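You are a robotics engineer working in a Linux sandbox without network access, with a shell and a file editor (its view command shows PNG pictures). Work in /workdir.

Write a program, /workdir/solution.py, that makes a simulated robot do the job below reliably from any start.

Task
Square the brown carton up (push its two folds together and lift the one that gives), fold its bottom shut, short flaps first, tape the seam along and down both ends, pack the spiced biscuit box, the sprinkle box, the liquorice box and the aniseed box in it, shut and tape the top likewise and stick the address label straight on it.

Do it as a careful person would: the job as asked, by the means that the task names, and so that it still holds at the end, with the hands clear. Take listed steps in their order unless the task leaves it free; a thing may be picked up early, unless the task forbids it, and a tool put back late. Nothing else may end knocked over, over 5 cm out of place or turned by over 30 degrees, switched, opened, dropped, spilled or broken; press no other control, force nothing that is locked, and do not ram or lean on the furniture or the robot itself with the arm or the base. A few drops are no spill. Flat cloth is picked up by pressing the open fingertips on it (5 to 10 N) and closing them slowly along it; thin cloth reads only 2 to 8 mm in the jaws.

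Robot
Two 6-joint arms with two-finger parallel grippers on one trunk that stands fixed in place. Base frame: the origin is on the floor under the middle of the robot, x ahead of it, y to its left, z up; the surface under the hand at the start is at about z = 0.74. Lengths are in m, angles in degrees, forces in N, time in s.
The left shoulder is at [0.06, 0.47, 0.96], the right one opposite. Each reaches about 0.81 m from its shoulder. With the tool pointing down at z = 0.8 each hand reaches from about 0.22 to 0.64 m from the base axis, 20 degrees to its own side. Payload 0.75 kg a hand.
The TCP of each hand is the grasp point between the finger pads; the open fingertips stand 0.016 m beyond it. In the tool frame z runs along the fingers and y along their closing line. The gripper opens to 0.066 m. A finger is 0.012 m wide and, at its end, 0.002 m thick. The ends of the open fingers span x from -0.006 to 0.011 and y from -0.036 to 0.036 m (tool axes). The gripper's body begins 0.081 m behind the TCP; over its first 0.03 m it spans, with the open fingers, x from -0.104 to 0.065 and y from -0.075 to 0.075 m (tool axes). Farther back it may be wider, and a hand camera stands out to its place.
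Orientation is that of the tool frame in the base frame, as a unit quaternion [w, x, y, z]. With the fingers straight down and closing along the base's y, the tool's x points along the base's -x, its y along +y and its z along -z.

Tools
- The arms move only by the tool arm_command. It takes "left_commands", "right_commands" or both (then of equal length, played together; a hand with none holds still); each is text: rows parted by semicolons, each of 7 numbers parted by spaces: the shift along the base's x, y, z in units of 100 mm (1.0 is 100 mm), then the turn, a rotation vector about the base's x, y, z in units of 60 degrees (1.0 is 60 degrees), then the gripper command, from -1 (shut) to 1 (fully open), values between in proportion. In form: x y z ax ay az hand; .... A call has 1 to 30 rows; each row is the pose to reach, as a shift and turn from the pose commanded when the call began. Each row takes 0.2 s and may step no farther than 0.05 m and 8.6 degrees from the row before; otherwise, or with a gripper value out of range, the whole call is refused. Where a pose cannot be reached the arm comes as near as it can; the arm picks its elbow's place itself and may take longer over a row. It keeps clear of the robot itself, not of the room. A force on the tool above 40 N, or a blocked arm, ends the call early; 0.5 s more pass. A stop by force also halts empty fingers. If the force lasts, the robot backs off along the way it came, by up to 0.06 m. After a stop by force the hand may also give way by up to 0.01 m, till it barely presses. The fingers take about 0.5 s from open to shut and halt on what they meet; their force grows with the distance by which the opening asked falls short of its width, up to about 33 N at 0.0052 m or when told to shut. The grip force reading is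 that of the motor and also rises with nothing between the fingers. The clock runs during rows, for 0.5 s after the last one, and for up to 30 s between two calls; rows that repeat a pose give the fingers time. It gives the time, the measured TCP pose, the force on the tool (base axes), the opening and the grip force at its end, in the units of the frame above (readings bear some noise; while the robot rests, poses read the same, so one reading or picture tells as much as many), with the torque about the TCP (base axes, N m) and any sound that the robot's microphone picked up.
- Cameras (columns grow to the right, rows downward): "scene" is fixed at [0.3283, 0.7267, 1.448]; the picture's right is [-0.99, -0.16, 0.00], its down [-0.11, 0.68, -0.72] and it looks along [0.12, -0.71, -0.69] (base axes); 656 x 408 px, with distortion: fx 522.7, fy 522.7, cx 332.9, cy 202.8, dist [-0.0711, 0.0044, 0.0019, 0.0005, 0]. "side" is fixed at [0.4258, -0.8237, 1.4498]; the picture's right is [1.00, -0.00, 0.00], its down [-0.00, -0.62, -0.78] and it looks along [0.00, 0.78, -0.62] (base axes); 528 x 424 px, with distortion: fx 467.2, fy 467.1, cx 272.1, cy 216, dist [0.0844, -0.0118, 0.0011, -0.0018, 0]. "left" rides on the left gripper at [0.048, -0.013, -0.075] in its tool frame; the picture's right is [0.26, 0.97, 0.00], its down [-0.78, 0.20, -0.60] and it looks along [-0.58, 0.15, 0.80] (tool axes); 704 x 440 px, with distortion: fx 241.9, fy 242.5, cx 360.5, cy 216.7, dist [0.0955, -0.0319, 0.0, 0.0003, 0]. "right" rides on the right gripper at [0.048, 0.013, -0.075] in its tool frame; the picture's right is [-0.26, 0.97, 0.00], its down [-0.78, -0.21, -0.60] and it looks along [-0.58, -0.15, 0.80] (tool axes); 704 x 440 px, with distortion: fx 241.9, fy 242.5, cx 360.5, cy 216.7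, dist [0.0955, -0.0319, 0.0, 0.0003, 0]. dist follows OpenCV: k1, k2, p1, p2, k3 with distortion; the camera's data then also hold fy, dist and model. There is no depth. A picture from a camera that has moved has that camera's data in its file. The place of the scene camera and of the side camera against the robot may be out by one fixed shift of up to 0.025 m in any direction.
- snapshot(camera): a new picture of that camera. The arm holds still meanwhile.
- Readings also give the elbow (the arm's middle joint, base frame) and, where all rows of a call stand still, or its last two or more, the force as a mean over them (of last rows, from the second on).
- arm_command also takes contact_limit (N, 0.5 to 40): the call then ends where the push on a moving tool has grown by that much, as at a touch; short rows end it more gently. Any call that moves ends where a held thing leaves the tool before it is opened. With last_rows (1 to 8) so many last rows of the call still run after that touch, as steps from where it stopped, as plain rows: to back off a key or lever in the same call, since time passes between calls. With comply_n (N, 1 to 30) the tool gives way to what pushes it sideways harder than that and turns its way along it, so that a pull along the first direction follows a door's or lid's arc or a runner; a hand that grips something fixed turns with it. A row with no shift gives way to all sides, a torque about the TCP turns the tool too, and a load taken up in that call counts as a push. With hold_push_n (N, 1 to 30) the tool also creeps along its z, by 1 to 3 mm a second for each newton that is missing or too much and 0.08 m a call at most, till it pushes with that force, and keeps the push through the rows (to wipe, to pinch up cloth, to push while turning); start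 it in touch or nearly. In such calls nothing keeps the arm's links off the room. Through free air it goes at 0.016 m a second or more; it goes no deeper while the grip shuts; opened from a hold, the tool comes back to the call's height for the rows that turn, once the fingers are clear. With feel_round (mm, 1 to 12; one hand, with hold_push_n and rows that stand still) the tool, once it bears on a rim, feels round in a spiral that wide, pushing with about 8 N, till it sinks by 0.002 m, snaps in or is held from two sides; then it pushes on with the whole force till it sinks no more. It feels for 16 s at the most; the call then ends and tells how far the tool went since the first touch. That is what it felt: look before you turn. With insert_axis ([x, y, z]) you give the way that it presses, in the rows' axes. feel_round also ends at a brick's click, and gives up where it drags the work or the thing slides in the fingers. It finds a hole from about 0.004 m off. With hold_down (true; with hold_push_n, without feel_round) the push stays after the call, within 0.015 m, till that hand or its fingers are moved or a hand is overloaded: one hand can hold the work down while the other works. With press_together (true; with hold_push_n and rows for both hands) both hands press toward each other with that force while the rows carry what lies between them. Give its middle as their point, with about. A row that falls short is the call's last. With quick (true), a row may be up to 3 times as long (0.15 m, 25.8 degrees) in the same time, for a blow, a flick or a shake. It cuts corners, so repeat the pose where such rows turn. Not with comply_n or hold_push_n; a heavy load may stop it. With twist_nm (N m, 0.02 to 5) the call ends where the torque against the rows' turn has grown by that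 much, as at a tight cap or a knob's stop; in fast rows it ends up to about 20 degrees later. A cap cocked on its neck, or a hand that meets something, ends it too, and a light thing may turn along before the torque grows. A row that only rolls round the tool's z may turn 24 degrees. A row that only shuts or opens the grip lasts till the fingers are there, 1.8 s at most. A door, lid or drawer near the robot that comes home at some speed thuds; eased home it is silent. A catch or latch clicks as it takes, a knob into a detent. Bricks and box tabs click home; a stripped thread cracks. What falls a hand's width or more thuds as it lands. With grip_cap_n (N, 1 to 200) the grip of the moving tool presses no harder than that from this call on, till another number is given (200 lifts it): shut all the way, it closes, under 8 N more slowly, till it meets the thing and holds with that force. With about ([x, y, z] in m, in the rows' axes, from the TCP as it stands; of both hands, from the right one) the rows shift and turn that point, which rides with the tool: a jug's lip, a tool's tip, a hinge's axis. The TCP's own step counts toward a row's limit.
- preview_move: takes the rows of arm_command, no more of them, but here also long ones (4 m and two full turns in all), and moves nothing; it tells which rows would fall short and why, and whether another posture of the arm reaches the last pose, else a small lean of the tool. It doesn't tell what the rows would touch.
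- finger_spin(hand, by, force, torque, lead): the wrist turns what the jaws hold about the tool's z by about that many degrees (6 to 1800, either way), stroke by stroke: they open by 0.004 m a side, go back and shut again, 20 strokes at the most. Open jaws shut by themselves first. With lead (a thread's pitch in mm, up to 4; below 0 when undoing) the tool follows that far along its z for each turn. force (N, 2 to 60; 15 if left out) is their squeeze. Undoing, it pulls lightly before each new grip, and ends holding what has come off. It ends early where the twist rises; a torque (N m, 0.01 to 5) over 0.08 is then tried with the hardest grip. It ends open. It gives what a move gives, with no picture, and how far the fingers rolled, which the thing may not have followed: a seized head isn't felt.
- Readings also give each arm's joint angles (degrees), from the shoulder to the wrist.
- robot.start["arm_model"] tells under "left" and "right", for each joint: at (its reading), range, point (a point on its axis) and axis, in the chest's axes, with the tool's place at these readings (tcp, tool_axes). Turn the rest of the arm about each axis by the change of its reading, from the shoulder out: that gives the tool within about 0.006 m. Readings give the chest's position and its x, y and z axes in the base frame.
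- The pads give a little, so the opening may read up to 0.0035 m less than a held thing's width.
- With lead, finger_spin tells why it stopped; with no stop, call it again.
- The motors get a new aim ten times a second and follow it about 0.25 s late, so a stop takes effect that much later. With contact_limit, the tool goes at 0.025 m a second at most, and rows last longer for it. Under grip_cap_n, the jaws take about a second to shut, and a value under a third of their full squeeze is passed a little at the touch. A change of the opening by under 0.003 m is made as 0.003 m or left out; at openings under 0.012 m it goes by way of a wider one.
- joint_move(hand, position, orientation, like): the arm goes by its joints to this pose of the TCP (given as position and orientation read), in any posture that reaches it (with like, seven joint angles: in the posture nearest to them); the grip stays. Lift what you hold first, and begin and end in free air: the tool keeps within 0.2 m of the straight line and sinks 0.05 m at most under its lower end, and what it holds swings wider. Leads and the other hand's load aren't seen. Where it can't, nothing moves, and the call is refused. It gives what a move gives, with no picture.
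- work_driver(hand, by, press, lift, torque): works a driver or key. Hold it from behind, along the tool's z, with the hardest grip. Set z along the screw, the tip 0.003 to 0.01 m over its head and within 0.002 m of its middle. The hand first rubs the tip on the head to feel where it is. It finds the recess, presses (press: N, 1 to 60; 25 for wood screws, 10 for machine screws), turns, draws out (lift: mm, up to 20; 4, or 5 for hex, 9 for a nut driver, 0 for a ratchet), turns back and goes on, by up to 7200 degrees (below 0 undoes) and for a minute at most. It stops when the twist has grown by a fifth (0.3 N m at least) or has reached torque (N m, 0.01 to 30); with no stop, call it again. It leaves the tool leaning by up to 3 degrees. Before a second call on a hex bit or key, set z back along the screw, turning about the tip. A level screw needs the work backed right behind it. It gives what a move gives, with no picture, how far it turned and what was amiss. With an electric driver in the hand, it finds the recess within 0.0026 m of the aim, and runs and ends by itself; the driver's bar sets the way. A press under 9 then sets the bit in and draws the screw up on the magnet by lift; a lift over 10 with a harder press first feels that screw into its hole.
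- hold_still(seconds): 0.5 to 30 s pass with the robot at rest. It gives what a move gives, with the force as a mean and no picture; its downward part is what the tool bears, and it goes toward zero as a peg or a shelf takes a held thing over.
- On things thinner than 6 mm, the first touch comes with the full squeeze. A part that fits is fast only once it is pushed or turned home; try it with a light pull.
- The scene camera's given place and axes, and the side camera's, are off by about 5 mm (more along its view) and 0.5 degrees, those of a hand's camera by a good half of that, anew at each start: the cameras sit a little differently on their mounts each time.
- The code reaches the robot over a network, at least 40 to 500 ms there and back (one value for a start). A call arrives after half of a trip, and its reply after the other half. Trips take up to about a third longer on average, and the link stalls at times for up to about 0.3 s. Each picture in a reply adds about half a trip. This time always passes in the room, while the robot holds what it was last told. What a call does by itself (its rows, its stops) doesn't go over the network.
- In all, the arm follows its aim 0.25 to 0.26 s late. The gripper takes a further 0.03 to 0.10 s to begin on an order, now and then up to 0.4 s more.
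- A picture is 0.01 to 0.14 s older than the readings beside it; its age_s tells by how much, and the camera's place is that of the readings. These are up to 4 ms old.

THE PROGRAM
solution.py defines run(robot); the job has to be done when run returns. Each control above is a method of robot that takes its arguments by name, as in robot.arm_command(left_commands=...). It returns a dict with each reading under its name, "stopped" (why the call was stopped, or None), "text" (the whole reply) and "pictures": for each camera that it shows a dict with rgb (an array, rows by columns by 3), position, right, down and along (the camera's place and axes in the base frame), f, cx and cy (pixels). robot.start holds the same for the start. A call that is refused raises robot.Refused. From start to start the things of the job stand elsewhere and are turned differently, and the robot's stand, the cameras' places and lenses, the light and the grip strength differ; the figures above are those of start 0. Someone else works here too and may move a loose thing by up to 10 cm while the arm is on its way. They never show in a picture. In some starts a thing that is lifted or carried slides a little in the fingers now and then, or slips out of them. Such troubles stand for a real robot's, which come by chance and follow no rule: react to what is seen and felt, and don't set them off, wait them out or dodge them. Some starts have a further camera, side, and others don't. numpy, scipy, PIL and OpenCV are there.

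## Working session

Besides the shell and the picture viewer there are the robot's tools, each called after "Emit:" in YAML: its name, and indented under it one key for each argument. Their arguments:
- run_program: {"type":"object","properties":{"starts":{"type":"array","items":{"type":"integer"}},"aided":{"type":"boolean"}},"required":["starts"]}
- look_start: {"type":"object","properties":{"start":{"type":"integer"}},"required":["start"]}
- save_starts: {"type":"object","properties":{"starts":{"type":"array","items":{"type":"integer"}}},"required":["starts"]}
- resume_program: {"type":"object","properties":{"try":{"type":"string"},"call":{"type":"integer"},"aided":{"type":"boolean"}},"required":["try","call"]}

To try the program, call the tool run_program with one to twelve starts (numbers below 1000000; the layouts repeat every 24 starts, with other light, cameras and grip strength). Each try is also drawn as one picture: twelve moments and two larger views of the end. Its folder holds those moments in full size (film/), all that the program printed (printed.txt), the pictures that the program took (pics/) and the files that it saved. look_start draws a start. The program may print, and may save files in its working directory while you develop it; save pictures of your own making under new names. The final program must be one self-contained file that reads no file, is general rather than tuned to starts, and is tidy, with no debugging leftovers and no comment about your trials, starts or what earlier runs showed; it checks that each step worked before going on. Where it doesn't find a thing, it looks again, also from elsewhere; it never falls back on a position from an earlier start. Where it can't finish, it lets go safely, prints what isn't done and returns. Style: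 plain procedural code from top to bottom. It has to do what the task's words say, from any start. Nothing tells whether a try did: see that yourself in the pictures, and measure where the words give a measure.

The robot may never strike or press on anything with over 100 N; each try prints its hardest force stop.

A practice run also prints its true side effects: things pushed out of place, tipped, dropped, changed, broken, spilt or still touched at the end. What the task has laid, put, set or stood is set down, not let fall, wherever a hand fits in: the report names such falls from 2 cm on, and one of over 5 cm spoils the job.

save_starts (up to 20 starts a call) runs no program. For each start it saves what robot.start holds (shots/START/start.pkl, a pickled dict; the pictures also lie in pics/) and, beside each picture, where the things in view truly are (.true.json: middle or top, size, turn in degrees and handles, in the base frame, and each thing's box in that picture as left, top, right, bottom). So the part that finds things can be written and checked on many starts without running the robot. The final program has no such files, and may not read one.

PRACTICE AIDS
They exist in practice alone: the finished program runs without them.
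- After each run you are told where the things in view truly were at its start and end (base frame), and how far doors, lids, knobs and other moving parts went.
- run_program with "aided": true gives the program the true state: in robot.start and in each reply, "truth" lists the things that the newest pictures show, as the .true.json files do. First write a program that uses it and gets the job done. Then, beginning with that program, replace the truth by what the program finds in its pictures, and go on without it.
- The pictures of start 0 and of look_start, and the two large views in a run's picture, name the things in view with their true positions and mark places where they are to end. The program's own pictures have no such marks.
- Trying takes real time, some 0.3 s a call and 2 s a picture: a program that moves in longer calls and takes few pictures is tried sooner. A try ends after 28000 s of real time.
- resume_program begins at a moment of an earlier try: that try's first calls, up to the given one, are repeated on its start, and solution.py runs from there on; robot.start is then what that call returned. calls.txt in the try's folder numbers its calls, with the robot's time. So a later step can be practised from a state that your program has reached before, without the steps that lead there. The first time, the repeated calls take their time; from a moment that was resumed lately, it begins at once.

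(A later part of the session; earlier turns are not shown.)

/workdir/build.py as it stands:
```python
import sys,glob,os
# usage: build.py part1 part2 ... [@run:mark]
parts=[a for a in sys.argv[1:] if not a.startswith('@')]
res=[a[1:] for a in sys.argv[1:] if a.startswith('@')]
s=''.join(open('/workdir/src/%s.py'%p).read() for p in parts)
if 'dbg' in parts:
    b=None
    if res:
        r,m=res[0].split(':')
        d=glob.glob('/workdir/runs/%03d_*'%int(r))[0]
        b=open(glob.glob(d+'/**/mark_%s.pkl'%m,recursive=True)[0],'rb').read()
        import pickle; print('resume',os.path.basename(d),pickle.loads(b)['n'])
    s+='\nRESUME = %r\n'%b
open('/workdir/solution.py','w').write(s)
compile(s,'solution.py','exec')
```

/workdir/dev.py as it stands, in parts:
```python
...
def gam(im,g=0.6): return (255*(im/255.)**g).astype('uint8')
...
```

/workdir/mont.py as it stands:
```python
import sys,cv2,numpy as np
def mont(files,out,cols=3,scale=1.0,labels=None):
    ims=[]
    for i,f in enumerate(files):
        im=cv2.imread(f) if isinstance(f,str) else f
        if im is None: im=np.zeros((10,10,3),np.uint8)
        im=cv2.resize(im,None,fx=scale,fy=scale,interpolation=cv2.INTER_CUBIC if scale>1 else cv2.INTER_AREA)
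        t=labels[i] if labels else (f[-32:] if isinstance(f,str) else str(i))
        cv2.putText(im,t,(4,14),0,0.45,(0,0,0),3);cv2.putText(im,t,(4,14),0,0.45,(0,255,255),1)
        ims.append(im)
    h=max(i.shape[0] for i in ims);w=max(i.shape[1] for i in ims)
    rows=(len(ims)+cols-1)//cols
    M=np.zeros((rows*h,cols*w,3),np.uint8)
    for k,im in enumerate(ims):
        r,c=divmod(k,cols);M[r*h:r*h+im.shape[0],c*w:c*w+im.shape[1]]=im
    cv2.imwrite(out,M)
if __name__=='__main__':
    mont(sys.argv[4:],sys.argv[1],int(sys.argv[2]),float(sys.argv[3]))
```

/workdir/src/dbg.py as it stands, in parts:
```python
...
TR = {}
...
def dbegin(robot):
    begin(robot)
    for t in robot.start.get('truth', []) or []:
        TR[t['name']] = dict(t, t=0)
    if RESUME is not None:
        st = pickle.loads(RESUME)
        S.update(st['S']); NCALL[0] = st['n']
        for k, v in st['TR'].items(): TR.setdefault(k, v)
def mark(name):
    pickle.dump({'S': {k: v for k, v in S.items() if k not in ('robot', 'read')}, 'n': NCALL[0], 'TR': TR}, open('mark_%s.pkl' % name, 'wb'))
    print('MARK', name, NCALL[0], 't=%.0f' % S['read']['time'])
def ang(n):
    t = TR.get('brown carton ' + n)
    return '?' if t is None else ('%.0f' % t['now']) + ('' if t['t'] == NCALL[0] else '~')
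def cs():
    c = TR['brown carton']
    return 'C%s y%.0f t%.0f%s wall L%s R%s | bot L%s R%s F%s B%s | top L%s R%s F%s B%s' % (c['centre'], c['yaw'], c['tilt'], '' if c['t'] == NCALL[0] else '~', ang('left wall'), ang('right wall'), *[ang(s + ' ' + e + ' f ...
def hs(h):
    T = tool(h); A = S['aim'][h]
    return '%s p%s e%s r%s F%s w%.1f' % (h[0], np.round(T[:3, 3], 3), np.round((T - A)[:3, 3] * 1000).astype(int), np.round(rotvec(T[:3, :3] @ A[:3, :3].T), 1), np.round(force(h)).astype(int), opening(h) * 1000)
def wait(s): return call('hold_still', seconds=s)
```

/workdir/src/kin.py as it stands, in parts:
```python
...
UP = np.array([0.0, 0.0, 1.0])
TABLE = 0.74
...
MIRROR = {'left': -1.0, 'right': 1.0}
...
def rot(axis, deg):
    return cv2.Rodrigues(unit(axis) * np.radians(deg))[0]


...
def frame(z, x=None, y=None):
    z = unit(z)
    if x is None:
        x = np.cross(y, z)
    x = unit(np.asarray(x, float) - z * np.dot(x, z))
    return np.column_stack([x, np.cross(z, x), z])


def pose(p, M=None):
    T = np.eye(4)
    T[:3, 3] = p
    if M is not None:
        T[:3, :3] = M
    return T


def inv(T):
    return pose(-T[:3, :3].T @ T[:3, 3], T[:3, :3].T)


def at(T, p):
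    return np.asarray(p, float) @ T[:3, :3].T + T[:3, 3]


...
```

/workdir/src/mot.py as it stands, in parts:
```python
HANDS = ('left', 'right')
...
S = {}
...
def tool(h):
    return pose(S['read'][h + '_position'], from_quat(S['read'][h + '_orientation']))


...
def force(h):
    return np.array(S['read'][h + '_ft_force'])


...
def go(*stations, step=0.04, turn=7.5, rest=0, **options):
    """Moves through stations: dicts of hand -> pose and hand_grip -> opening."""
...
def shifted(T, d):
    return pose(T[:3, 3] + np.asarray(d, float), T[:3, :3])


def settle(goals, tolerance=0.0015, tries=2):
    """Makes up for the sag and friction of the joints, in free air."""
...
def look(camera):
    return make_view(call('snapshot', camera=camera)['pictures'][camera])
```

```bash
cd /workdir; sed -i "s/('%.0f' % t\['now'\])/('%.1f' % t['now'] if t['now'] < 9 else '%.0f' % t['now'])/" src/dbg.py; cat > src/e1.py <<'E'

def run(robot):
    dbegin(robot)
    c=TR['brown carton']
    C=pose([c['centre'][0],c['centre'][1],TABLE],rot(UP,c['yaw']+90))  # x: toward top flaps, y: left
    def tip(p,M): return C@pose(np.array(p)-M[:,2]*0.016,M)
    # close looks
    M=frame([0.5,0.0,-1],x=[-1,0,0])
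    go({'left':tip([-0.10,0.12,0.15],M),'right':tip([-0.10,-0.29,0.15],M)})
    go({'left':tip([-0.125,0.12,0.025],M),'right':tip([-0.125,-0.29,0.025],M)});look('left');look('right')
    go({'left':tip([-0.10,0.12,0.15],M),'right':tip([-0.10,-0.29,0.15],M)})
    ML=frame([0,-0.55,-1],x=[0,1,0]); MR=frame([0,0.5,-1],x=[0,-1,0])
    go({'left':tip([0,0.14,0.15],ML),'right':tip([0,-0.31,0.15],MR)})
    g={'left':tip([0,0.137,0.02],ML),'right':tip([0,-0.305,0.02],MR)}
    go(g);settle(g); print(hs('left'),hs('right'));look('left');look('right')
    go({h:shifted(S['aim'][h],[0,0,-0.02]) for h in HANDS},step=0.008);print(hs('left'),hs('right'))
    mark('down')
    zl=at(inv(C),at(tool('left'),[0,0,0.016]))[2];zr=at(inv(C),at(tool('right'),[0,0,0.016]))[2]
    print(zl,zr)
    go({'left':tip([0,0.137,zl+0.002],ML),'right':tip([0,-0.305,zr+0.002],MR)},{'left':tip([0,0.125,zl+0.001],ML),'right':tip([0,-0.295,zr+0.002],MR)},step=0.005);print(hs('left'),hs('right'),cs()[:45])
    for k in range(1,6):
        ok=go({'left':tip([0,0.125-k*0.004,zl],ML),'right':tip([0,-0.295+k*0.004,zr+0.002],MR)},step=0.005);print(hs('left'),hs('right'),cs()[:45])
        if not ok or np.linalg.norm(force('right'))>30: break
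    look('left');look('right')
    for k in range(1,6):
        go({'right':shifted(S['aim']['right'],[0,0.001,0.004])});print(force('left'),force('right'),cs()[:45])
E
python3 build.py kin cam mot dbg e1
```

```text
(no output)
```

Emit:
run_program:
  starts: [10]
  aided: true

```text
start 10: the program ran to its end; ended at 22 s after 25 calls; force stops 0; side effects: parcel right is still touched; parcel back is still touched; parcel left is still touched; picture: runs/011_start10/film.png
truly, at the start (base frame, m): brown carton middle [0.4, 0.085, 0.742], turned -90.0 degrees; spiced biscuit box middle [0.282, 0.305, 0.76], turned -71.0 degrees; brown carton inside top [0.355, 0.085, 0.828], turned -90.0 degrees; sprinkle box middle [0.386, 0.375, 0.76], turned -77.0 degrees; liquorice box middle [0.621, 0.199, 0.755], turned -86.0 degrees; aniseed box middle [0.569, 0.295, 0.756], turned 80.0 degrees; address label middle [0.615, -0.27, 0.815], turned -90.0 degrees; brown carton back bottom flap middle [0.306, -0.085, 0.752], turned to 0.0 degrees (shut 90.0, open 0.0); brown carton back wall middle [0.4, -0.085, 0.752], turned to 178.0 degrees (shut 90.0, open 0.0); brown carton left wall middle [0.4, 0.12, 0.749], turned to 2.0 degrees (shut 90.0, open 0.0); brown carton left bottom flap middle [0.31, 0.12, 0.749], turned to 0.0 degrees (shut 90.0, open 0.0); brown carton back top flap middle [0.494, -0.085, 0.752], turned to 0.0 degrees (shut 90.0, open 0.0); brown carton front bottom flap middle [0.306, 0.085, 0.742], turned to 0.0 degrees (shut 90.0, open 0.0); brown carton left top flap middle [0.49, 0.12, 0.749], turned to 0.0 degrees (shut 90.0, open 0.0); brown carton front top flap middle [0.494, 0.085, 0.742], turned to 0.0 degrees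 (shut 90.0, open 0.0); blue tape gun middle [0.409, -0.343, 0.769], turned -10.0 degrees
truly, at the end (base frame, m): brown carton middle [0.408, 0.09, 0.746], turned -91.0 degrees; spiced biscuit box middle [0.282, 0.305, 0.76], turned -70.0 degrees; brown carton inside top [0.363, 0.094, 0.832], turned -91.0 degrees; sprinkle box middle [0.386, 0.375, 0.76], turned -77.0 degrees; liquorice box middle [0.621, 0.199, 0.755], turned -86.0 degrees; aniseed box middle [0.569, 0.295, 0.756], turned 80.0 degrees; address label middle [0.615, -0.27, 0.815], turned -90.0 degrees; brown carton left wall middle [0.409, 0.125, 0.751], turned to 2.0 degrees (shut 90.0, open 0.0); brown carton right wall middle [0.403, -0.115, 0.755], turned to 2.0 degrees (shut 90.0, open 0.0); brown carton left bottom flap middle [0.319, 0.128, 0.751], turned to 0.0 degrees (shut 90.0, open 0.0); brown carton back wall middle [0.403, -0.08, 0.761], turned to 178.0 degrees (shut 90.0, open 0.0); brown carton left top flap middle [0.499, 0.123, 0.751], turned to 0.0 degrees (shut 90.0, open 0.0); brown carton right bottom flap middle [0.313, -0.113, 0.755], turned to -0.0 degrees (shut 90.0, open 0.0); blue tape gun middle [0.409, -0.343, 0.769], turned -10.0 degrees; brown carton front bottom flap middle [0.314, 0.092, 0.746], turned to 0.0 degrees (shut 90.0, open 0.0); brown carton back top flap middle [0.497, -0.082, 0.761], turned to 0.0 degrees (shut 90.0, open 0.0)
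truly, parts that move: brown carton back bottom flap turns from 90 (shut) to 0 (open) degrees: 0 at the start, 0 to 0 on the way, 0 at the end; brown carton back wall turns from 90 (shut) to 0 (open) degrees: 178 at the start, 178 to 178 on the way, 178 at the end; brown carton left wall turns from 90 (shut) to 0 (open) degrees: 2 at the start, 2 to 2 on the way, 2 at the end; brown carton left bottom flap turns from 90 (shut) to 0 (open) degrees: 0 at the start, 0 to 0 on the way, 0 at the end; brown carton back top flap turns from 90 (shut) to 0 (open) degrees: 0 at the start, 0 to 0 on the way, 0 at the end; brown carton front bottom flap turns from 90 (shut) to 0 (open) degrees: 0 at the start, 0 to 0 on the way, 0 at the end; brown carton left top flap turns from 90 (shut) to 0 (open) degrees: 0 at the start, 0 to 0 on the way, 0 at the end; brown carton front top flap turns from 90 (shut) to 0 (open) degrees: 0 at the start, 0 to 0 on the way, 0 at the end
  TEXT 2 left hand out of reach, approached as far as the arm can: row 4 (row 4: the arm would meet the robot's body; short by 0.011 m and 0.0 degrees)
  TEXT 2 right hand out of reach, approached as far as the arm can: row 4 (row 4: the arm would meet the robot's body; short by 0.012 m and 0.0 degrees)
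l p[0.4   0.23  0.773] e[-4  0 -5] r[ 0.1  0.4 -0.3] F[-3  1 -1] w66.0 r p[ 0.401 -0.227  0.774] e[-2  4  2] r[0.3 0.1 0.5] F[3 2 0] w66.0
l p[0.403 0.229 0.76 ] e[-1 -1  2] r[-0.3 -0.2 -0. ] F[-8  6 12] w64.7 r p[ 0.403 -0.227  0.761] e[0 4 9] r[ 0.8 -0.4  0.6] F[-10  -6  18] w64.1
MARK down 12 t=12
0.005626925856438758 0.006595587783862822
l p[0.404 0.227 0.76 ] e[ 4  9 -1] r[-0.1 -0.   1.5] F[-6  9  9] w65.4 r p[ 0.398 -0.215  0.764] e[-2  2  1] r[-0.1 -0.1  0.4] F[-3 -2  1] w66.0 C[0.403, 0.089, 0.742] y-92 t0 wall L2.0 R2.0
l p[0.406 0.224 0.76 ] e[ 6 10  0] r[-0.1 -0.1  1.7] F[-5  9  9] w65.8 r p[ 0.399 -0.212  0.764] e[-1  1  1] r[-0.2 -0.   0.4] F[-3 -4  2] w66.0 C[0.404, 0.092, 0.742] y-92 t0 wall L2.0 R2.0
l p[0.406 0.222 0.76 ] e[ 6 12  0] r[-0.1 -0.4  1.5] F[-7 12 11] w66.0 r p[ 0.399 -0.213  0.762] e[-1 -4 -1] r[-0.7 -0.   0.5] F[-5 -8  2] w66.0 C[0.404, 0.09, 0.742] y-92 t0 wall L2.0 R2.0 
l p[0.407 0.222 0.76 ] e[ 7 16  0] r[-0.  -0.3  1.4] F[-9 16 15] w66.0 r p[ 0.4   -0.214  0.762] e[ 0 -8 -1] r[-0.8 -0.   0.4] F[ -6 -12   4] w66.0 C[0.405, 0.09, 0.742] y-92 t0 wall L2.0 R2.0 
l p[0.408 0.222 0.76 ] e[ 7 20  0] r[ 0.2 -0.2  1.6] F[-13  21  20] w65.7 r p[ 0.401 -0.214  0.762] e[  1 -12  -1] r[-1.1  0.1  0.3] F[ -8 -15   8] w66.0 C[0.405, 0.09, 0.742] y-92 t0 wall L2.0 R2.0 
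l p[0.408 0.222 0.759] e[ 8 24  0] r[ 0.4 -0.   1.6] F[-14  24  22] w65.4 r p[ 0.402 -0.214  0.762] e[  2 -16  -1] r[-1.1  0.2  0.3] F[ -9 -20  10] w66.0 C[0.406, 0.09, 0.742] y-92 t0 wall L2.0 R2.0 
[-15.1  24.7  22.8] [ -4.1 -15.1  -0.3] C[0.406, 0.09, 0.742] y-92 t0 wall L2.0 R2.0 
[-13.3  24.6  20.7] [  0.  -12.8  -5.1] C[0.407, 0.09, 0.742] y-92 t0 wall L2.0 R2.0 
[-14.5  24.4  23.2] [ -0.6 -13.3  -4.1] C[0.407, 0.09, 0.743] y-92 t1 wall L2.0 R2.0 
[-14.5  25.1  22.2] [ -1.  -13.7  -3.8] C[0.407, 0.09, 0.744] y-92 t1 wall L2.0 R2.0 
[-14.5  25.8  21.4] [ -0.7 -15.2  -4.8] C[0.408, 0.09, 0.746] y-91 t2 wall L2.0 R2.0
```

```bash
cd /workdir; cat > sh.py <<'E'
# usage: sh.py run cols scale [index list or camera filter]
from dev import *
d=sorted(glob.glob('runs/%03d_*'%int(sys.argv[1].split(':')[0])))
if ':' in sys.argv[1]: d=[x for x in d if x.endswith('start'+sys.argv[1].split(':')[1])]
d=d[0]
fs=[f for f in sorted(glob.glob(d+'/pics/*.png')) if '/000_' not in f]
sel=sys.argv[4:]
if sel and sel[0]=='film': fs=sorted(glob.glob(d+'/film/*.png'));sel=sel[1:]
if sel and sel[0]=='own': fs=sorted(glob.glob(d+'/*.png')+glob.glob(d+'/*.jpg'));fs=[f for f in fs if 'film' not in f];sel=sel[1:]
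if sel and not sel[0].lstrip('-').replace(':','').replace('-','').isdigit(): fs=[f for f in fs if sel[0] in os.path.basename(f)];sel=sel[1:]
if sel:
    o=[]
    for s in sel:
        if ':' in s: o+=fs[slice(*[int(x) if x else None for x in s.split(':')])]
        else: o.append(fs[int(s)])
    fs=o
print(len(fs))
mont([gam(cv2.imread(f),0.75) for f in fs],'v/a.png',int(sys.argv[2]),float(sys.argv[3]),[os.path.basename(f) for f in fs])
E
python3 sh.py 11 2 1.2 0 1 4 5
```

```text
4
```

View /workdir/v/a.png

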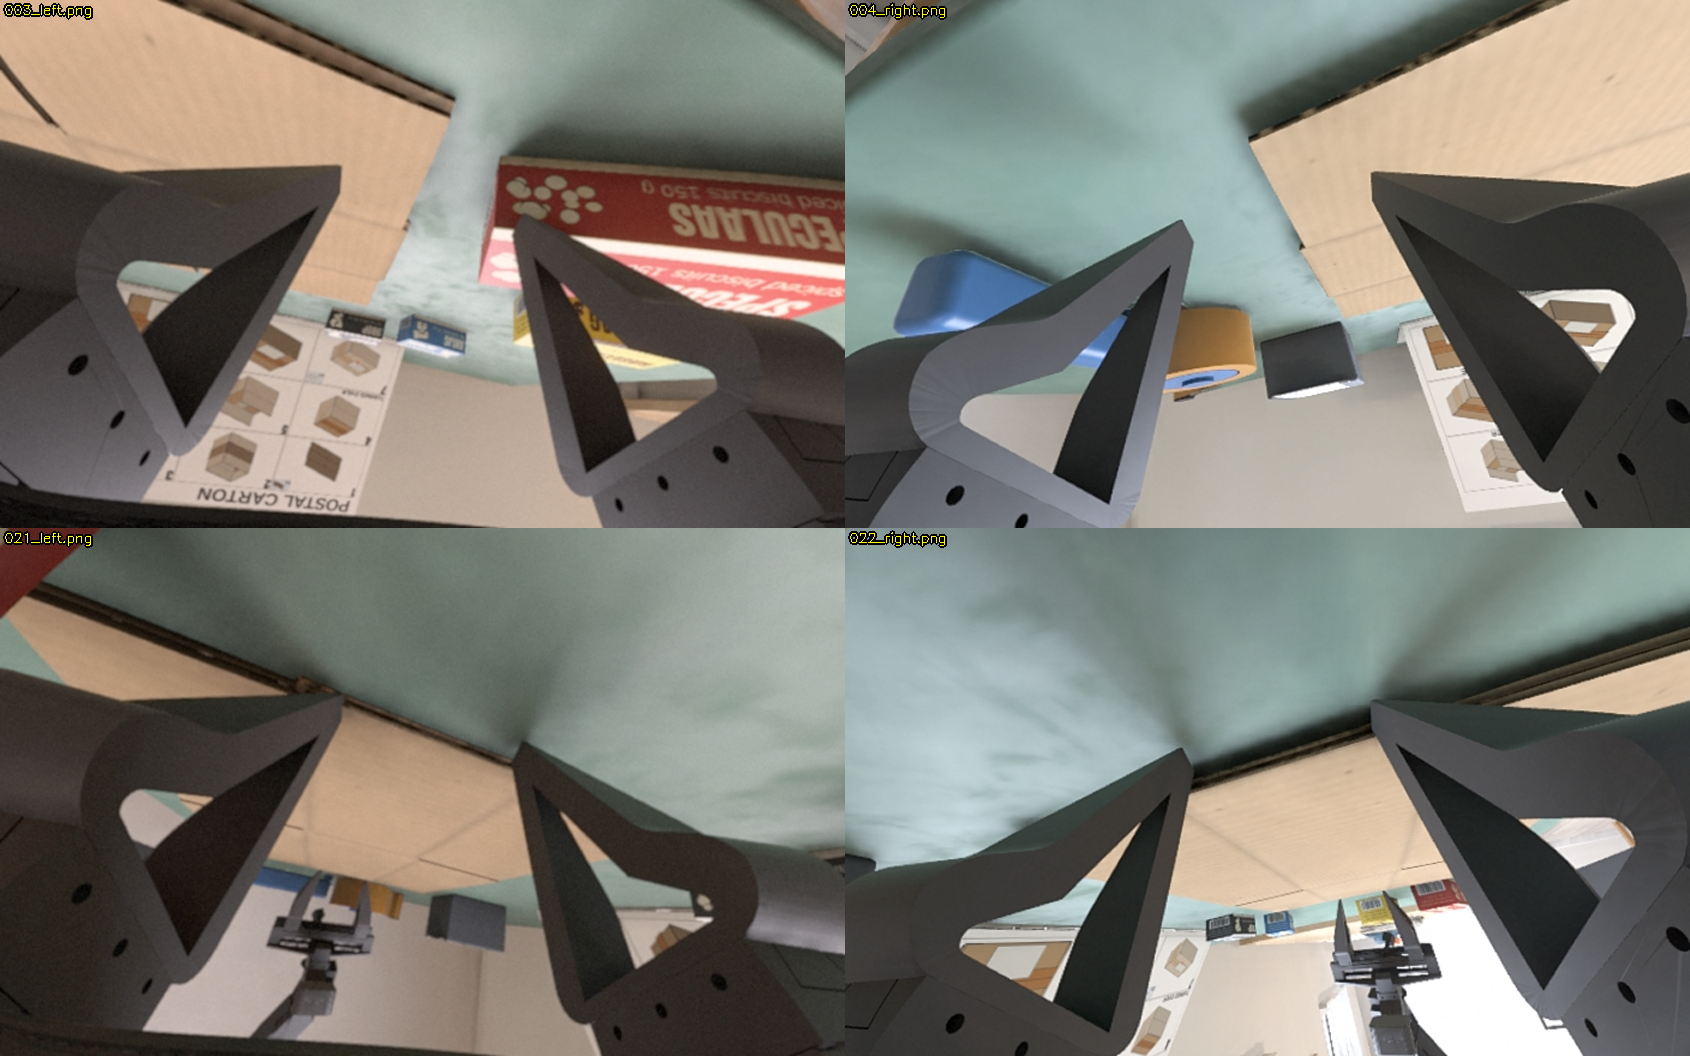

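```bash
cd /workdir; cat > src/e1.py <<'E'

def run(robot):
    dbegin(robot)
    first=True
    for hl,hr in ((0.003,0.009),(0.001,0.007),(0.003,0.011),(0.0045,0.009),(0.001,0.002)):
        c=TR['brown carton']
        C=pose([c['centre'][0],c['centre'][1],TABLE],rot(UP,c['yaw']+90))  # x: toward top flaps, y: left
        ML=frame([0,-0.36,-1],x=[-1,0,0]); MR=frame([0,0.36,-1],x=[-1,0,0])
        def tl(p): return C@pose(np.array(p)-ML@[0.0025,0.033,0.016],ML)
        def tr(p): return C@pose(np.array(p)-MR@[0.0025,-0.033,0.016],MR)
        def ht(): return at(inv(C),at(tool('left'),[0.0025,0.033,0.016])),at(inv(C),at(tool('right'),[0.0025,-0.033,0.016]))
        if first:
            go({'left':tl([0,0.135,0.15]),'right':tr([0,-0.305,0.15])})
            g={'left':tl([0,0.135,0.015]),'right':tr([0,-0.305,0.015])}
            go(g);settle(g)
            go({h:shifted(S['aim'][h],[0,0,-0.018]) for h in HANDS},step=0.008);print(hs('left'),hs('right'))
            zl,zr=ht()[0][2],ht()[1][2];print(zl,zr)
            first=False
        g={'left':tl([0,0.127,zl+hl]),'right':tr([0,-0.297,zr+hr])}
        go(g,step=0.005);settle(g,0.0007,3)
        print('TRIAL',hl,hr,*ht())
        for k in range(1,9):
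            ok=go({h:shifted(S['aim'][h],[0,MIRROR[h]*0.005,0]) for h in HANDS},step=0.005)
            if not ok or max(np.linalg.norm(force(h)) for h in HANDS)>30: break
        print(force('left'),force('right'),*ht(),cs()[:48])
        for k in range(1,4):
            go({'right':shifted(S['aim']['right'],[0,0.002,0.007])});print(force('left'),force('right'),cs()[:48])
        if TR['brown carton left wall']['now']>3: 
            mark('gave');return
        go({'right':shifted(S['aim']['right'],[0,-0.002,-0.02])})
        go({'left':tl([0,0.135,0.005]),'right':tr([0,-0.305,0.01])},step=0.01)
E
python3 build.py kin cam mot dbg e1
```

```text
(no output)
```

Emit:
run_program:
  starts: [10]
  aided: true

```text
start 10: the program ran to its end; ended at 82 s after 83 calls; force stops 1, the hardest at 44 N; side effects: parcel back is still touched; picture: runs/012_start10/film.png
truly, at the start (base frame, m): brown carton middle [0.4, 0.085, 0.742], turned -90.0 degrees; spiced biscuit box middle [0.282, 0.305, 0.76], turned -71.0 degrees; brown carton inside top [0.355, 0.085, 0.828], turned -90.0 degrees; sprinkle box middle [0.386, 0.375, 0.76], turned -77.0 degrees; liquorice box middle [0.621, 0.199, 0.755], turned -86.0 degrees; aniseed box middle [0.569, 0.295, 0.756], turned 80.0 degrees; address label middle [0.615, -0.27, 0.815], turned -90.0 degrees; brown carton back bottom flap middle [0.306, -0.085, 0.752], turned to 0.0 degrees (shut 90.0, open 0.0); brown carton back wall middle [0.4, -0.085, 0.752], turned to 178.0 degrees (shut 90.0, open 0.0); brown carton left wall middle [0.4, 0.12, 0.749], turned to 2.0 degrees (shut 90.0, open 0.0); brown carton left bottom flap middle [0.31, 0.12, 0.749], turned to 0.0 degrees (shut 90.0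, open 0.0); brown carton back top flap middle [0.494, -0.085, 0.752], turned to 0.0 degrees (shut 90.0, open 0.0); brown carton front bottom flap middle [0.306, 0.085, 0.742], turned to 0.0 degrees (shut 90.0, open 0.0); brown carton left top flap middle [0.49, 0.12, 0.749], turned to 0.0 degrees (shut 90.0, open 0.0); brown carton front top flap middle [0.494, 0.085, 0.742], turned to 0.0 degrees (shut 90.0, open 0.0); blue tape gun middle [0.409, -0.343, 0.769], turned -10.0 degrees
truly, at the end (base frame, m): brown carton middle [0.404, -0.151, 0.744], turned -77.0 degrees; spiced biscuit box middle [0.282, 0.305, 0.76], turned -71.0 degrees; brown carton inside top [0.361, -0.163, 0.83], turned -77.0 degrees; sprinkle box middle [0.386, 0.375, 0.76], turned -77.0 degrees; liquorice box middle [0.621, 0.199, 0.755], turned -86.0 degrees; aniseed box middle [0.569, 0.295, 0.756], turned 80.0 degrees; address label middle [0.615, -0.27, 0.815], turned -90.0 degrees; brown carton back wall middle [0.443, -0.317, 0.751], turned to 178.0 degrees (shut 90.0, open 0.0); brown carton back top flap middle [0.535, -0.295, 0.751], turned to 0.1 degrees (shut 90.0, open 0.0); brown carton back bottom flap middle [0.352, -0.338, 0.751], turned to 0.0 degrees (shut 90.0, open 0.0); blue tape gun middle [0.477, -0.489, 0.769], turned -25.0 degrees; brown carton left wall middle [0.395, -0.117, 0.751], turned to 2.0 degrees (shut 90.0, open 0.0); brown carton left top flap middle [0.483, -0.096, 0.751], turned to 0.0 degrees (shut 90.0, open 0.0); brown carton left bottom flap middle [0.308, -0.138, 0.751], turned to 0.0 degrees (shut 90.0, open 0.0); brown carton front top flap middle [0.495, -0.129, 0.744], turned to -0.0 degrees (shut 90.0, open 0.0); brown carton front bottom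 flap middle [0.312, -0.173, 0.744], turned to -0.0 degrees (shut 90.0, open 0.0)
truly, parts that move: brown carton back bottom flap turns from 90 (shut) to 0 (open) degrees: 0 at the start, 0 to 0 on the way, 0 at the end; brown carton back wall turns from 90 (shut) to 0 (open) degrees: 178 at the start, 178 to 178 on the way, 178 at the end; brown carton left wall turns from 90 (shut) to 0 (open) degrees: 2 at the start, 2 to 2 on the way, 2 at the end; brown carton left bottom flap turns from 90 (shut) to 0 (open) degrees: 0 at the start, 0 to 0 on the way, 0 at the end; brown carton back top flap turns from 90 (shut) to 0 (open) degrees: 0 at the start, 0 to 0.1 on the way, 0.1 at the end; brown carton front bottom flap turns from 90 (shut) to 0 (open) degrees: 0 at the start, 0 to 0 on the way, -0 at the end; brown carton left top flap turns from 90 (shut) to 0 (open) degrees: 0 at the start, 0 to 0 on the way, 0 at the end; brown carton front top flap turns from 90 (shut) to 0 (open) degrees: 0 at the start, 0 to 0 on the way, -0 at the end
0.2] F[-1 -2 10] w66.0
0.0006061437231480449 0.0017590395259998726
TRIAL 0.003 0.009 [-0.0004  0.1271  0.0025] [-0.0002 -0.2966  0.0116]
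[-5.   6.1  2.8] [-3.8 -3.4  2.4] [0.002  0.0938 0.0007] [ 0.0031 -0.2569  0.015 ] C[0.401, 0.057, 0.742] y-90 t0 wall L2.0 R? | bo
[-3.7  4.9  2.3] [ 0.7 -0.5 -3.6] C[0.401, 0.056, 0.742] y-90 t0 wall L2.0 R? | bo
[-4.1  4.2  3.5] [ 0.7 -0.9 -3.1] C[0.401, 0.056, 0.742] y-90 t0 wall L2.0 R? | bo
[-4.3  5.2  2.8] [-0.4 -0.1 -3.1] C[0.401, 0.056, 0.742] y-90 t0 wall L2.0 R? | bo
TRIAL 0.001 0.007 [-0.0015  0.1272  0.0006] [ 0.0001 -0.2971  0.0094]
[-11.6  16.    9.7] [ -7.7 -13.9  16.1] [0.0019 0.1048 0.0003] [ 0.0124 -0.2794  0.0097] C[0.406, 0.023, 0.746] y-88 t2 wall L2.0 R? | bo
[-4.3  5.   1.8] [ 0.9  0.3 -2.4] C[0.404, 0.006, 0.746] y-87 t2 wall L2.0 R? | bo
[-3.   3.8  1.5] [ 1.   0.5 -3.8] C[0.404, 0.006, 0.746] y-87 t2 wall L2.0 R? | bo
[-3.7  4.   1.4] [ 0.2 -1.1 -3.1] C[0.404, 0.006, 0.746] y-87 t2 wall L2.0 R? | bo
TRIAL 0.003 0.011 [-0.0027  0.1275  0.0023] [ 0.0014 -0.2943  0.0136]
[-7.5 19.4  8.2] [ -3.5 -10.   12.2] [0.012  0.1108 0.0024] [ 0.0114 -0.2828  0.0129] C[0.407, -0.021, 0.743] y-85 t1 wall L2.0 R? | b
[-4.4  5.3  2.5] [-1.  -1.4 -1.3] C[0.4, -0.044, 0.743] y-82 t1 wall L2.0 R? | bot
[-4.1  4.3  1.7] [ 0.1 -1.2 -3.5] C[0.401, -0.045, 0.742] y-82 t0 wall L2.0 R? | b
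[-2.7  4.9  1.7] [ 0.  -0.8 -4.2] C[0.401, -0.045, 0.742] y-82 t0 wall L2.0 R? | b
TRIAL 0.0045 0.009 [-0.0008  0.1285  0.0037] [ 0.0016 -0.2949  0.0115]
[-6.7 15.3  2.3] [-1.9 -6.3  6.9] [0.0069 0.1039 0.001 ] [ 0.0085 -0.278   0.01  ] C[0.405, -0.072, 0.746] y-80 t2 wall L2.0 R? | b
[-4.6  5.7  1.3] [ 0.2 -0.3 -3.8] C[0.399, -0.086, 0.746] y-79 t2 wall L2.0 R? | b
[-3.8  5.5  0.6] [-0.1 -1.3 -2.8] C[0.399, -0.087, 0.746] y-79 t2 wall L2.0 R? | b
[-2.4  4.7  0.6] [ 1.1 -0.5 -3.3] C[0.399, -0.087, 0.746] y-79 t2 wall L2.0 R? | b
TRIAL 0.001 0.002 [-0.0009  0.1286 -0.0001] [ 0.0053 -0.2898  0.0085]
[-3.6  4.8  1. ] [-5.5 10.3 36.6] [-0.0015  0.1237  0.0014] [ 0.0053 -0.2898  0.0085] C[0.4, -0.133, 0.746] y-76 t2 wall L2.0 R? | bot
[-3.7  6.1  2.1] [ 1.9  9.6 15.4] C[0.402, -0.139, 0.746] y-76 t2 wall L2.0 R? | b
[-4.5  5.8  1.9] [3.3 6.  9.9] C[0.404, -0.147, 0.746] y-77 t2 wall L2.0 R? | b
[-2.3  5.1  1.4] [4.5 2.1 2.8] C[0.407, -0.151, 0.746] y-78 t2 wall L2.0 R? | b
  STOP 82 stopped in row 1 (right hand): the force on the tool passed its limit at 44 N (the readings are from after the stop); the commanded pose is now the measured one
```

```bash
cd /workdir; cat > src/e1.py <<'E'

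def run(robot):
    dbegin(robot)
    for tl_,tr_ in ((0.2,0.2),(0.36,0.36),(0.0,0.0)):
        c=TR['brown carton']
        C=pose([c['centre'][0],c['centre'][1],TABLE],rot(UP,c['yaw']+90))  # x: toward top flaps, y: left
        ML=frame([0,-tl_,-1],x=[-1,0,0]); MR=frame([0,tr_,-1],x=[-1,0,0])
        def tl(p): return C@pose(np.array(p)-ML@[0.0025,0,0.016],ML)
        def tr(p): return C@pose(np.array(p)-MR@[0.0025,0,0.016],MR)
        def ht(): return at(inv(C),at(tool('left'),[0.0025,0,0.016])),at(inv(C),at(tool('right'),[0.0025,0,0.016]))
        go({'left':tl([0,0.135,0.04]),'right':tr([0,-0.305,0.04]),'left_grip':0,'right_grip':0})
        g={'left':tl([0,0.132,0.003]),'right':tr([0,-0.302,0.003])}
        go(g,step=0.01);settle(g,0.0007,3)
        print('TRIAL',tl_,tr_,*ht())
        for k in range(1,14):
            ok=go({'left':shifted(S['aim']['left'],[0,-0.0045,0]),'right':shifted(S['aim']['right'],[0,0.004,0])},step=0.005)
            if not ok or max(np.linalg.norm(force(h)) for h in HANDS)>33: break
        print(force('left'),force('right'),*ht(),cs()[:48])
        for k in range(1,4):
            go({'right':shifted(S['aim']['right'],[0,0.003,0.007])});print(force('left'),force('right'),cs()[:48])
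        if TR['brown carton left wall']['now']>3: 
            mark('gave');return
        go({'right':shifted(S['aim']['right'],[0,-0.009,-0.02])})
        go({'left':tl([0,0.135,0.005]),'right':tr([0,-0.305,0.005])},step=0.01)
E
python3 build.py kin cam mot dbg e1
```

```text
(no output)
```

Emit:
run_program:
  starts: [10]
  aided: true

```text
start 10: the program ran to its end; ended at 56 s after 62 calls; force stops 0; side effects: none; picture: runs/013_start10/film.png
truly, at the start (base frame, m): brown carton middle [0.4, 0.085, 0.742], turned -90.0 degrees; spiced biscuit box middle [0.282, 0.305, 0.76], turned -71.0 degrees; brown carton inside top [0.355, 0.085, 0.828], turned -90.0 degrees; sprinkle box middle [0.386, 0.375, 0.76], turned -77.0 degrees; liquorice box middle [0.621, 0.199, 0.755], turned -86.0 degrees; aniseed box middle [0.569, 0.295, 0.756], turned 80.0 degrees; address label middle [0.615, -0.27, 0.815], turned -90.0 degrees; brown carton back bottom flap middle [0.306, -0.085, 0.752], turned to 0.0 degrees (shut 90.0, open 0.0); brown carton back wall middle [0.4, -0.085, 0.752], turned to 178.0 degrees (shut 90.0, open 0.0); brown carton left wall middle [0.4, 0.12, 0.749], turned to 2.0 degrees (shut 90.0, open 0.0); brown carton left bottom flap middle [0.31, 0.12, 0.749], turned to 0.0 degrees (shut 90.0, open 0.0); brown carton back top flap middle [0.494, -0.085, 0.752], turned to 0.0 degrees (shut 90.0, open 0.0); brown carton front bottom flap middle [0.306, 0.085, 0.742], turned to 0.0 degrees (shut 90.0, open 0.0); brown carton left top flap middle [0.49, 0.12, 0.749], turned to 0.0 degrees (shut 90.0, open 0.0); brown carton front top flap middle [0.494, 0.085, 0.742], turned to 0.0 degrees (shut 90.0, open 0.0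); blue tape gun middle [0.409, -0.343, 0.769], turned -10.0 degrees
truly, at the end (base frame, m): brown carton middle [0.416, 0.088, 0.742], turned -90.0 degrees; spiced biscuit box middle [0.282, 0.305, 0.76], turned -71.0 degrees; brown carton inside top [0.372, 0.088, 0.828], turned -90.0 degrees; sprinkle box middle [0.386, 0.375, 0.76], turned -77.0 degrees; liquorice box middle [0.621, 0.199, 0.755], turned -86.0 degrees; aniseed box middle [0.569, 0.295, 0.756], turned 80.0 degrees; address label middle [0.615, -0.27, 0.815], turned -90.0 degrees; brown carton left wall middle [0.416, 0.123, 0.749], turned to 2.0 degrees (shut 90.0, open 0.0); blue tape gun middle [0.409, -0.343, 0.769], turned -10.0 degrees; brown carton left bottom flap middle [0.326, 0.124, 0.749], turned to -0.0 degrees (shut 90.0, open 0.0); brown carton right bottom flap middle [0.325, -0.116, 0.745], turned to 0.2 degrees (shut 90.0, open 0.0); brown carton back wall middle [0.416, -0.082, 0.752], turned to 178.0 degrees (shut 90.0, open 0.0); brown carton left top flap middle [0.506, 0.123, 0.749], turned to 0.0 degrees (shut 90.0, open 0.0); brown carton front bottom flap middle [0.322, 0.089, 0.742], turned to 0.2 degrees (shut 90.0, open 0.0); brown carton back bottom flap middle [0.322, -0.081, 0.752], turned to 0.0 degrees (shut 90.0, open 0.0); brown carton back top flap middle [0.509, -0.082, 0.752], turned to 0.0 degrees (shut 90.0, open 0.0)
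truly, parts that move: brown carton back bottom flap turns from 90 (shut) to 0 (open) degrees: 0 at the start, 0 to 0 on the way, 0 at the end; brown carton back wall turns from 90 (shut) to 0 (open) degrees: 178 at the start, 178 to 178 on the way, 178 at the end; brown carton left wall turns from 90 (shut) to 0 (open) degrees: 2 at the start, 2 to 2 on the way, 2 at the end; brown carton left bottom flap turns from 90 (shut) to 0 (open) degrees: 0 at the start, 0 to 0 on the way, -0 at the end; brown carton back top flap turns from 90 (shut) to 0 (open) degrees: 0 at the start, 0 to 0 on the way, 0 at the end; brown carton front bottom flap turns from 90 (shut) to 0 (open) degrees: 0 at the start, 0 to 0.3 on the way, 0.2 at the end; brown carton left top flap turns from 90 (shut) to 0 (open) degrees: 0 at the start, 0 to 0 on the way, 0 at the end; brown carton front top flap turns from 90 (shut) to 0 (open) degrees: 0 at the start, 0 to 0 on the way, 0 at the end
TRIAL 0.2 0.2 [-0.0023  0.1331  0.0005] [-0.0009 -0.3022  0.0013]
[-12.5  27.9  18.5] [-12.9 -27.1  17.3] [0.0094 0.1248 0.0023] [ 0.0089 -0.2943  0.0041] C[0.409, 0.087, 0.742] y-90 t0 wall L2.0 R? | bo
[-10.5  25.3  17.8] [ -5.  -21.6  -0.8] C[0.41, 0.087, 0.742] y-90 t0 wall L2.0 R? | bot
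[-11.5  26.4  17.3] [ -2.  -20.9  -2.6] C[0.411, 0.087, 0.742] y-90 t0 wall L2.0 R? | bo
[-10.6  25.8  16.6] [ -0.7 -21.4  -4.2] C[0.411, 0.087, 0.744] y-90 t1 wall L2.0 R? | bo
TRIAL 0.36 0.36 [-0.0018  0.1327  0.0012] [-0.001  -0.3028  0.0018]
[-13.9  28.6  18.7] [-11.4 -26.2  15.1] [0.0106 0.1231 0.0003] [ 0.0142 -0.2953  0.0034] C[0.416, 0.086, 0.742] y-89 t0 wall L2.0 R? | bo
[-10.5  25.   17.6] [ -2.5 -20.6  -2. ] C[0.418, 0.085, 0.742] y-89 t0 wall L2.0 R? | bo
[-9.1 24.6 15.7] [  0.  -18.8  -4.3] C[0.418, 0.085, 0.743] y-89 t0 wall L2.0 R? | bo
[-10.2  25.   15.5] [ -0.4 -19.8  -3.5] C[0.419, 0.085, 0.744] y-89 t1 wall L2.0 R? | bo
TRIAL 0.0 0.0 [-0.0022  0.1331  0.0023] [ 0.0002 -0.3015  0.0035]
[-13.1  30.7  15.4] [-11.5 -28.9  16.8] [0.0136 0.1243 0.0029] [ 0.0161 -0.2978  0.0035] C[0.423, 0.088, 0.742] y-90 t0 wall L2.0 R? | bo
[-10.   28.6  14.6] [ -6.2 -26.1   1.4] C[0.424, 0.087, 0.742] y-89 t0 wall L2.0 R? | bo
[-10.6  27.9  14.1] [ -3.5 -24.7  -0.4] C[0.425, 0.087, 0.743] y-89 t1 wall L2.0 R? | bo
[-10.7  27.   15. ] [ -0.1 -20.8  -4.6] C[0.425, 0.087, 0.743] y-89 t1 wall L2.0 R? | bo
```

```bash
cd /workdir; cat > src/e1.py <<'E'

def run(robot):
    dbegin(robot)
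    c=TR['brown carton']
    C=pose([c['centre'][0],c['centre'][1],TABLE],rot(UP,c['yaw']+90))  # x: toward top flaps, y: left
    ML=frame([0,0,-1],x=[-1,0,0]); MR=frame([0.1,0,-1],x=[0,-1,0])
    def tl(p): return C@pose(np.array(p)-ML@[0.0025,0,0.016],ML)
    def tr(p,M=MR): return C@pose(np.array(p)-M@[0.0025,0,0.016],M)
    go({'left':tl([0.03,0.0,0.1]),'right':tr([-0.15,-0.2,0.1]),'left_grip':0,'right_grip':0})
    g={'left':tl([0.03,0.0,0.02]),'right':tr([-0.15,-0.2,0.004])}
    go(g,step=0.01);settle(g)
    go({'left':tl([0.03,0.0,0.0])},step=0.01);print(hs('left'))
    go({'right':tr([-0.132,-0.2,0.004])},step=0.005);print(hs('right'),cs())
    for a in (5,10,20,30,45,60,75,90):
        r=0.080 if a<25 else 0.072
        go({'right':tr([-0.052-r*np.cos(np.radians(a)),-0.2,0.004+r*np.sin(np.radians(a))],frame([0.1+min(a,45)/80,0,-1],x=[0,-1,0]))},step=0.008);print(a,force('right'),cs())
    go({'right':shifted(S['aim']['right'],[-0.05,0,0.06])},step=0.02);print(cs())
    wait(2);print(cs());wait(10);print(cs())
    look('scene');look('right')
    mark('flap')
E
python3 build.py kin cam mot dbg e1
```

```text
(no output)
```

Emit:
run_program:
  starts: [10]
  aided: true

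```text
start 10: the program ran to its end; ended at 33 s after 19 calls; force stops 0; side effects: none; picture: runs/014_start10/film.png
truly, at the start (base frame, m): brown carton middle [0.4, 0.085, 0.742], turned -90.0 degrees; spiced biscuit box middle [0.282, 0.305, 0.76], turned -71.0 degrees; brown carton inside top [0.355, 0.085, 0.828], turned -90.0 degrees; sprinkle box middle [0.386, 0.375, 0.76], turned -77.0 degrees; liquorice box middle [0.621, 0.199, 0.755], turned -86.0 degrees; aniseed box middle [0.569, 0.295, 0.756], turned 80.0 degrees; address label middle [0.615, -0.27, 0.815], turned -90.0 degrees; brown carton back bottom flap middle [0.306, -0.085, 0.752], turned to 0.0 degrees (shut 90.0, open 0.0); brown carton back wall middle [0.4, -0.085, 0.752], turned to 178.0 degrees (shut 90.0, open 0.0); brown carton left wall middle [0.4, 0.12, 0.749], turned to 2.0 degrees (shut 90.0, open 0.0); brown carton left bottom flap middle [0.31, 0.12, 0.749], turned to 0.0 degrees (shut 90.0, open 0.0); brown carton back top flap middle [0.494, -0.085, 0.752], turned to 0.0 degrees (shut 90.0, open 0.0); brown carton front bottom flap middle [0.306, 0.085, 0.742], turned to 0.0 degrees (shut 90.0, open 0.0); brown carton left top flap middle [0.49, 0.12, 0.749], turned to 0.0 degrees (shut 90.0, open 0.0); brown carton front top flap middle [0.494, 0.085, 0.742], turned to 0.0 degrees (shut 90.0, open 0.0); blue tape gun middle [0.409, -0.343, 0.769], turned -10.0 degrees
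truly, at the end (base frame, m): brown carton middle [0.402, 0.088, 0.742], turned -88.0 degrees; spiced biscuit box middle [0.282, 0.305, 0.76], turned -71.0 degrees; brown carton inside top [0.357, 0.086, 0.828], turned -88.0 degrees; sprinkle box middle [0.386, 0.375, 0.76], turned -77.0 degrees; liquorice box middle [0.621, 0.199, 0.755], turned -86.0 degrees; aniseed box middle [0.569, 0.295, 0.756], turned 80.0 degrees; address label middle [0.615, -0.27, 0.815], turned -90.0 degrees; brown carton left wall middle [0.401, 0.123, 0.749], turned to 2.0 degrees (shut 90.0, open 0.0); brown carton front top flap middle [0.495, 0.09, 0.742], turned to -0.0 degrees (shut 90.0, open 0.0); brown carton left top flap middle [0.49, 0.125, 0.749], turned to 0.0 degrees (shut 90.0, open 0.0); brown carton front bottom flap middle [0.308, 0.085, 0.742], turned to 0.0 degrees (shut 90.0, open 0.0); brown carton left bottom flap middle [0.311, 0.12, 0.749], turned to 0.0 degrees (shut 90.0, open 0.0); brown carton back bottom flap middle [0.313, -0.085, 0.751], turned to 0.4 degrees (shut 90.0, open 0.0); brown carton back wall middle [0.407, -0.082, 0.752], turned to 178.0 degrees (shut 90.0, open 0.0); brown carton back top flap middle [0.5, -0.079, 0.752], turned to 0.0 degrees (shut 90.0, open 0.0); blue tape gun middle [0.409, -0.343, 0.769], turned -10.0 degrees
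truly, parts that move: brown carton back bottom flap turns from 90 (shut) to 0 (open) degrees: 0 at the start, 0 to 0.4 on the way, 0.4 at the end; brown carton back wall turns from 90 (shut) to 0 (open) degrees: 178 at the start, 178 to 178 on the way, 178 at the end; brown carton left wall turns from 90 (shut) to 0 (open) degrees: 2 at the start, 2 to 2 on the way, 2 at the end; brown carton left bottom flap turns from 90 (shut) to 0 (open) degrees: 0 at the start, 0 to 0 on the way, 0 at the end; brown carton back top flap turns from 90 (shut) to 0 (open) degrees: 0 at the start, 0 to 0 on the way, 0 at the end; brown carton front bottom flap turns from 90 (shut) to 0 (open) degrees: 0 at the start, 0 to 0 on the way, 0 at the end; brown carton left top flap turns from 90 (shut) to 0 (open) degrees: 0 at the start, 0 to 0 on the way, 0 at the end; brown carton front top flap turns from 90 (shut) to 0 (open) degrees: 0 at the start, 0 to 0 on the way, -0 at the end
  TEXT 2 right hand out of reach, approached as far as the arm can: row 10 (row 10: the arm would meet the robot's body; short by 0.009 m and 0.0 degrees)
  TEXT 3 right hand out of reach, approached as far as the arm can: row 1 (row 1: the arm would meet the robot's body; short by 0.007 m and 1.0 degrees)
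  TEXT 4 right hand out of reach, approached as far as the arm can: row 1 (row 1: the arm would meet the robot's body; short by 0.009 m and 1.0 degrees)
l p[0.437 0.078 0.778] e[ 4 -7 22] r[-2.2 -2.1  0.2] F[1 0 0] w0.0
r p[ 0.265 -0.109  0.765] e[-1  4  5] r[ 0.4 -0.   0.1] F[-4 -4  2] w0.0 C[0.401, 0.087, 0.743] y-89 t1 wall L2.0 R? | bot L0.0 R? F0.0 B0.4 | top L0.0 R? F0.0 B0.0
5 [ 1.6  4.3 -2.7] C[0.402, 0.088, 0.742] y-88 t0 wall L2.0 R? | bot L0.0 R? F0.0 B0.4 | top L0.0 R? F-0.0 B0.0
10 [ 2.5  4.  -2.8] C[0.402, 0.088, 0.742] y-88 t0 wall L2.0 R? | bot L0.0 R? F0.0 B0.4 | top L0.0 R? F-0.0 B0.0
20 [ 4.9  3.4 -0.8] C[0.402, 0.088, 0.742] y-88 t0 wall L2.0 R? | bot L0.0 R? F0.0 B0.4 | top L0.0 R? F-0.0 B0.0
30 [ 2.2  4.1 -2.3] C[0.402, 0.088, 0.742] y-88 t0 wall L2.0 R? | bot L0.0 R? F0.0 B0.4 | top L0.0 R? F-0.0 B0.0
45 [ 1.6  4.8 -2.3] C[0.402, 0.088, 0.742] y-88 t0 wall L2.0 R? | bot L0.0 R? F0.0 B0.4 | top L0.0 R? F-0.0 B0.0
60 [ 0.2 -0.1 -3.2] C[0.402, 0.088, 0.742] y-88 t0 wall L2.0 R? | bot L0.0 R? F0.0 B0.4 | top L0.0 R? F-0.0 B0.0
75 [-1.4 -0.6 -2.2] C[0.402, 0.088, 0.742] y-88 t0 wall L2.0 R? | bot L0.0 R? F0.0 B0.4 | top L0.0 R? F-0.0 B0.0
90 [-1.8 -4.4  2.3] C[0.402, 0.088, 0.742] y-88 t0 wall L2.0 R? | bot L0.0 R? F0.0 B0.4 | top L0.0 R? F-0.0 B0.0
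C[0.402, 0.088, 0.742] y-88 t0 wall L2.0 R? | bot L0.0 R? F0.0 B0.4 | top L0.0 R? F-0.0 B0.0
C[0.402, 0.088, 0.742] y-88 t0 wall L2.0 R? | bot L0.0 R? F0.0 B0.4 | top L0.0 R? F-0.0 B0.0
C[0.402, 0.088, 0.742] y-88 t0 wall L2.0 R? | bot L0.0 R? F0.0 B0.4 | top L0.0 R? F-0.0 B0.0
MARK flap 19 t=32
```

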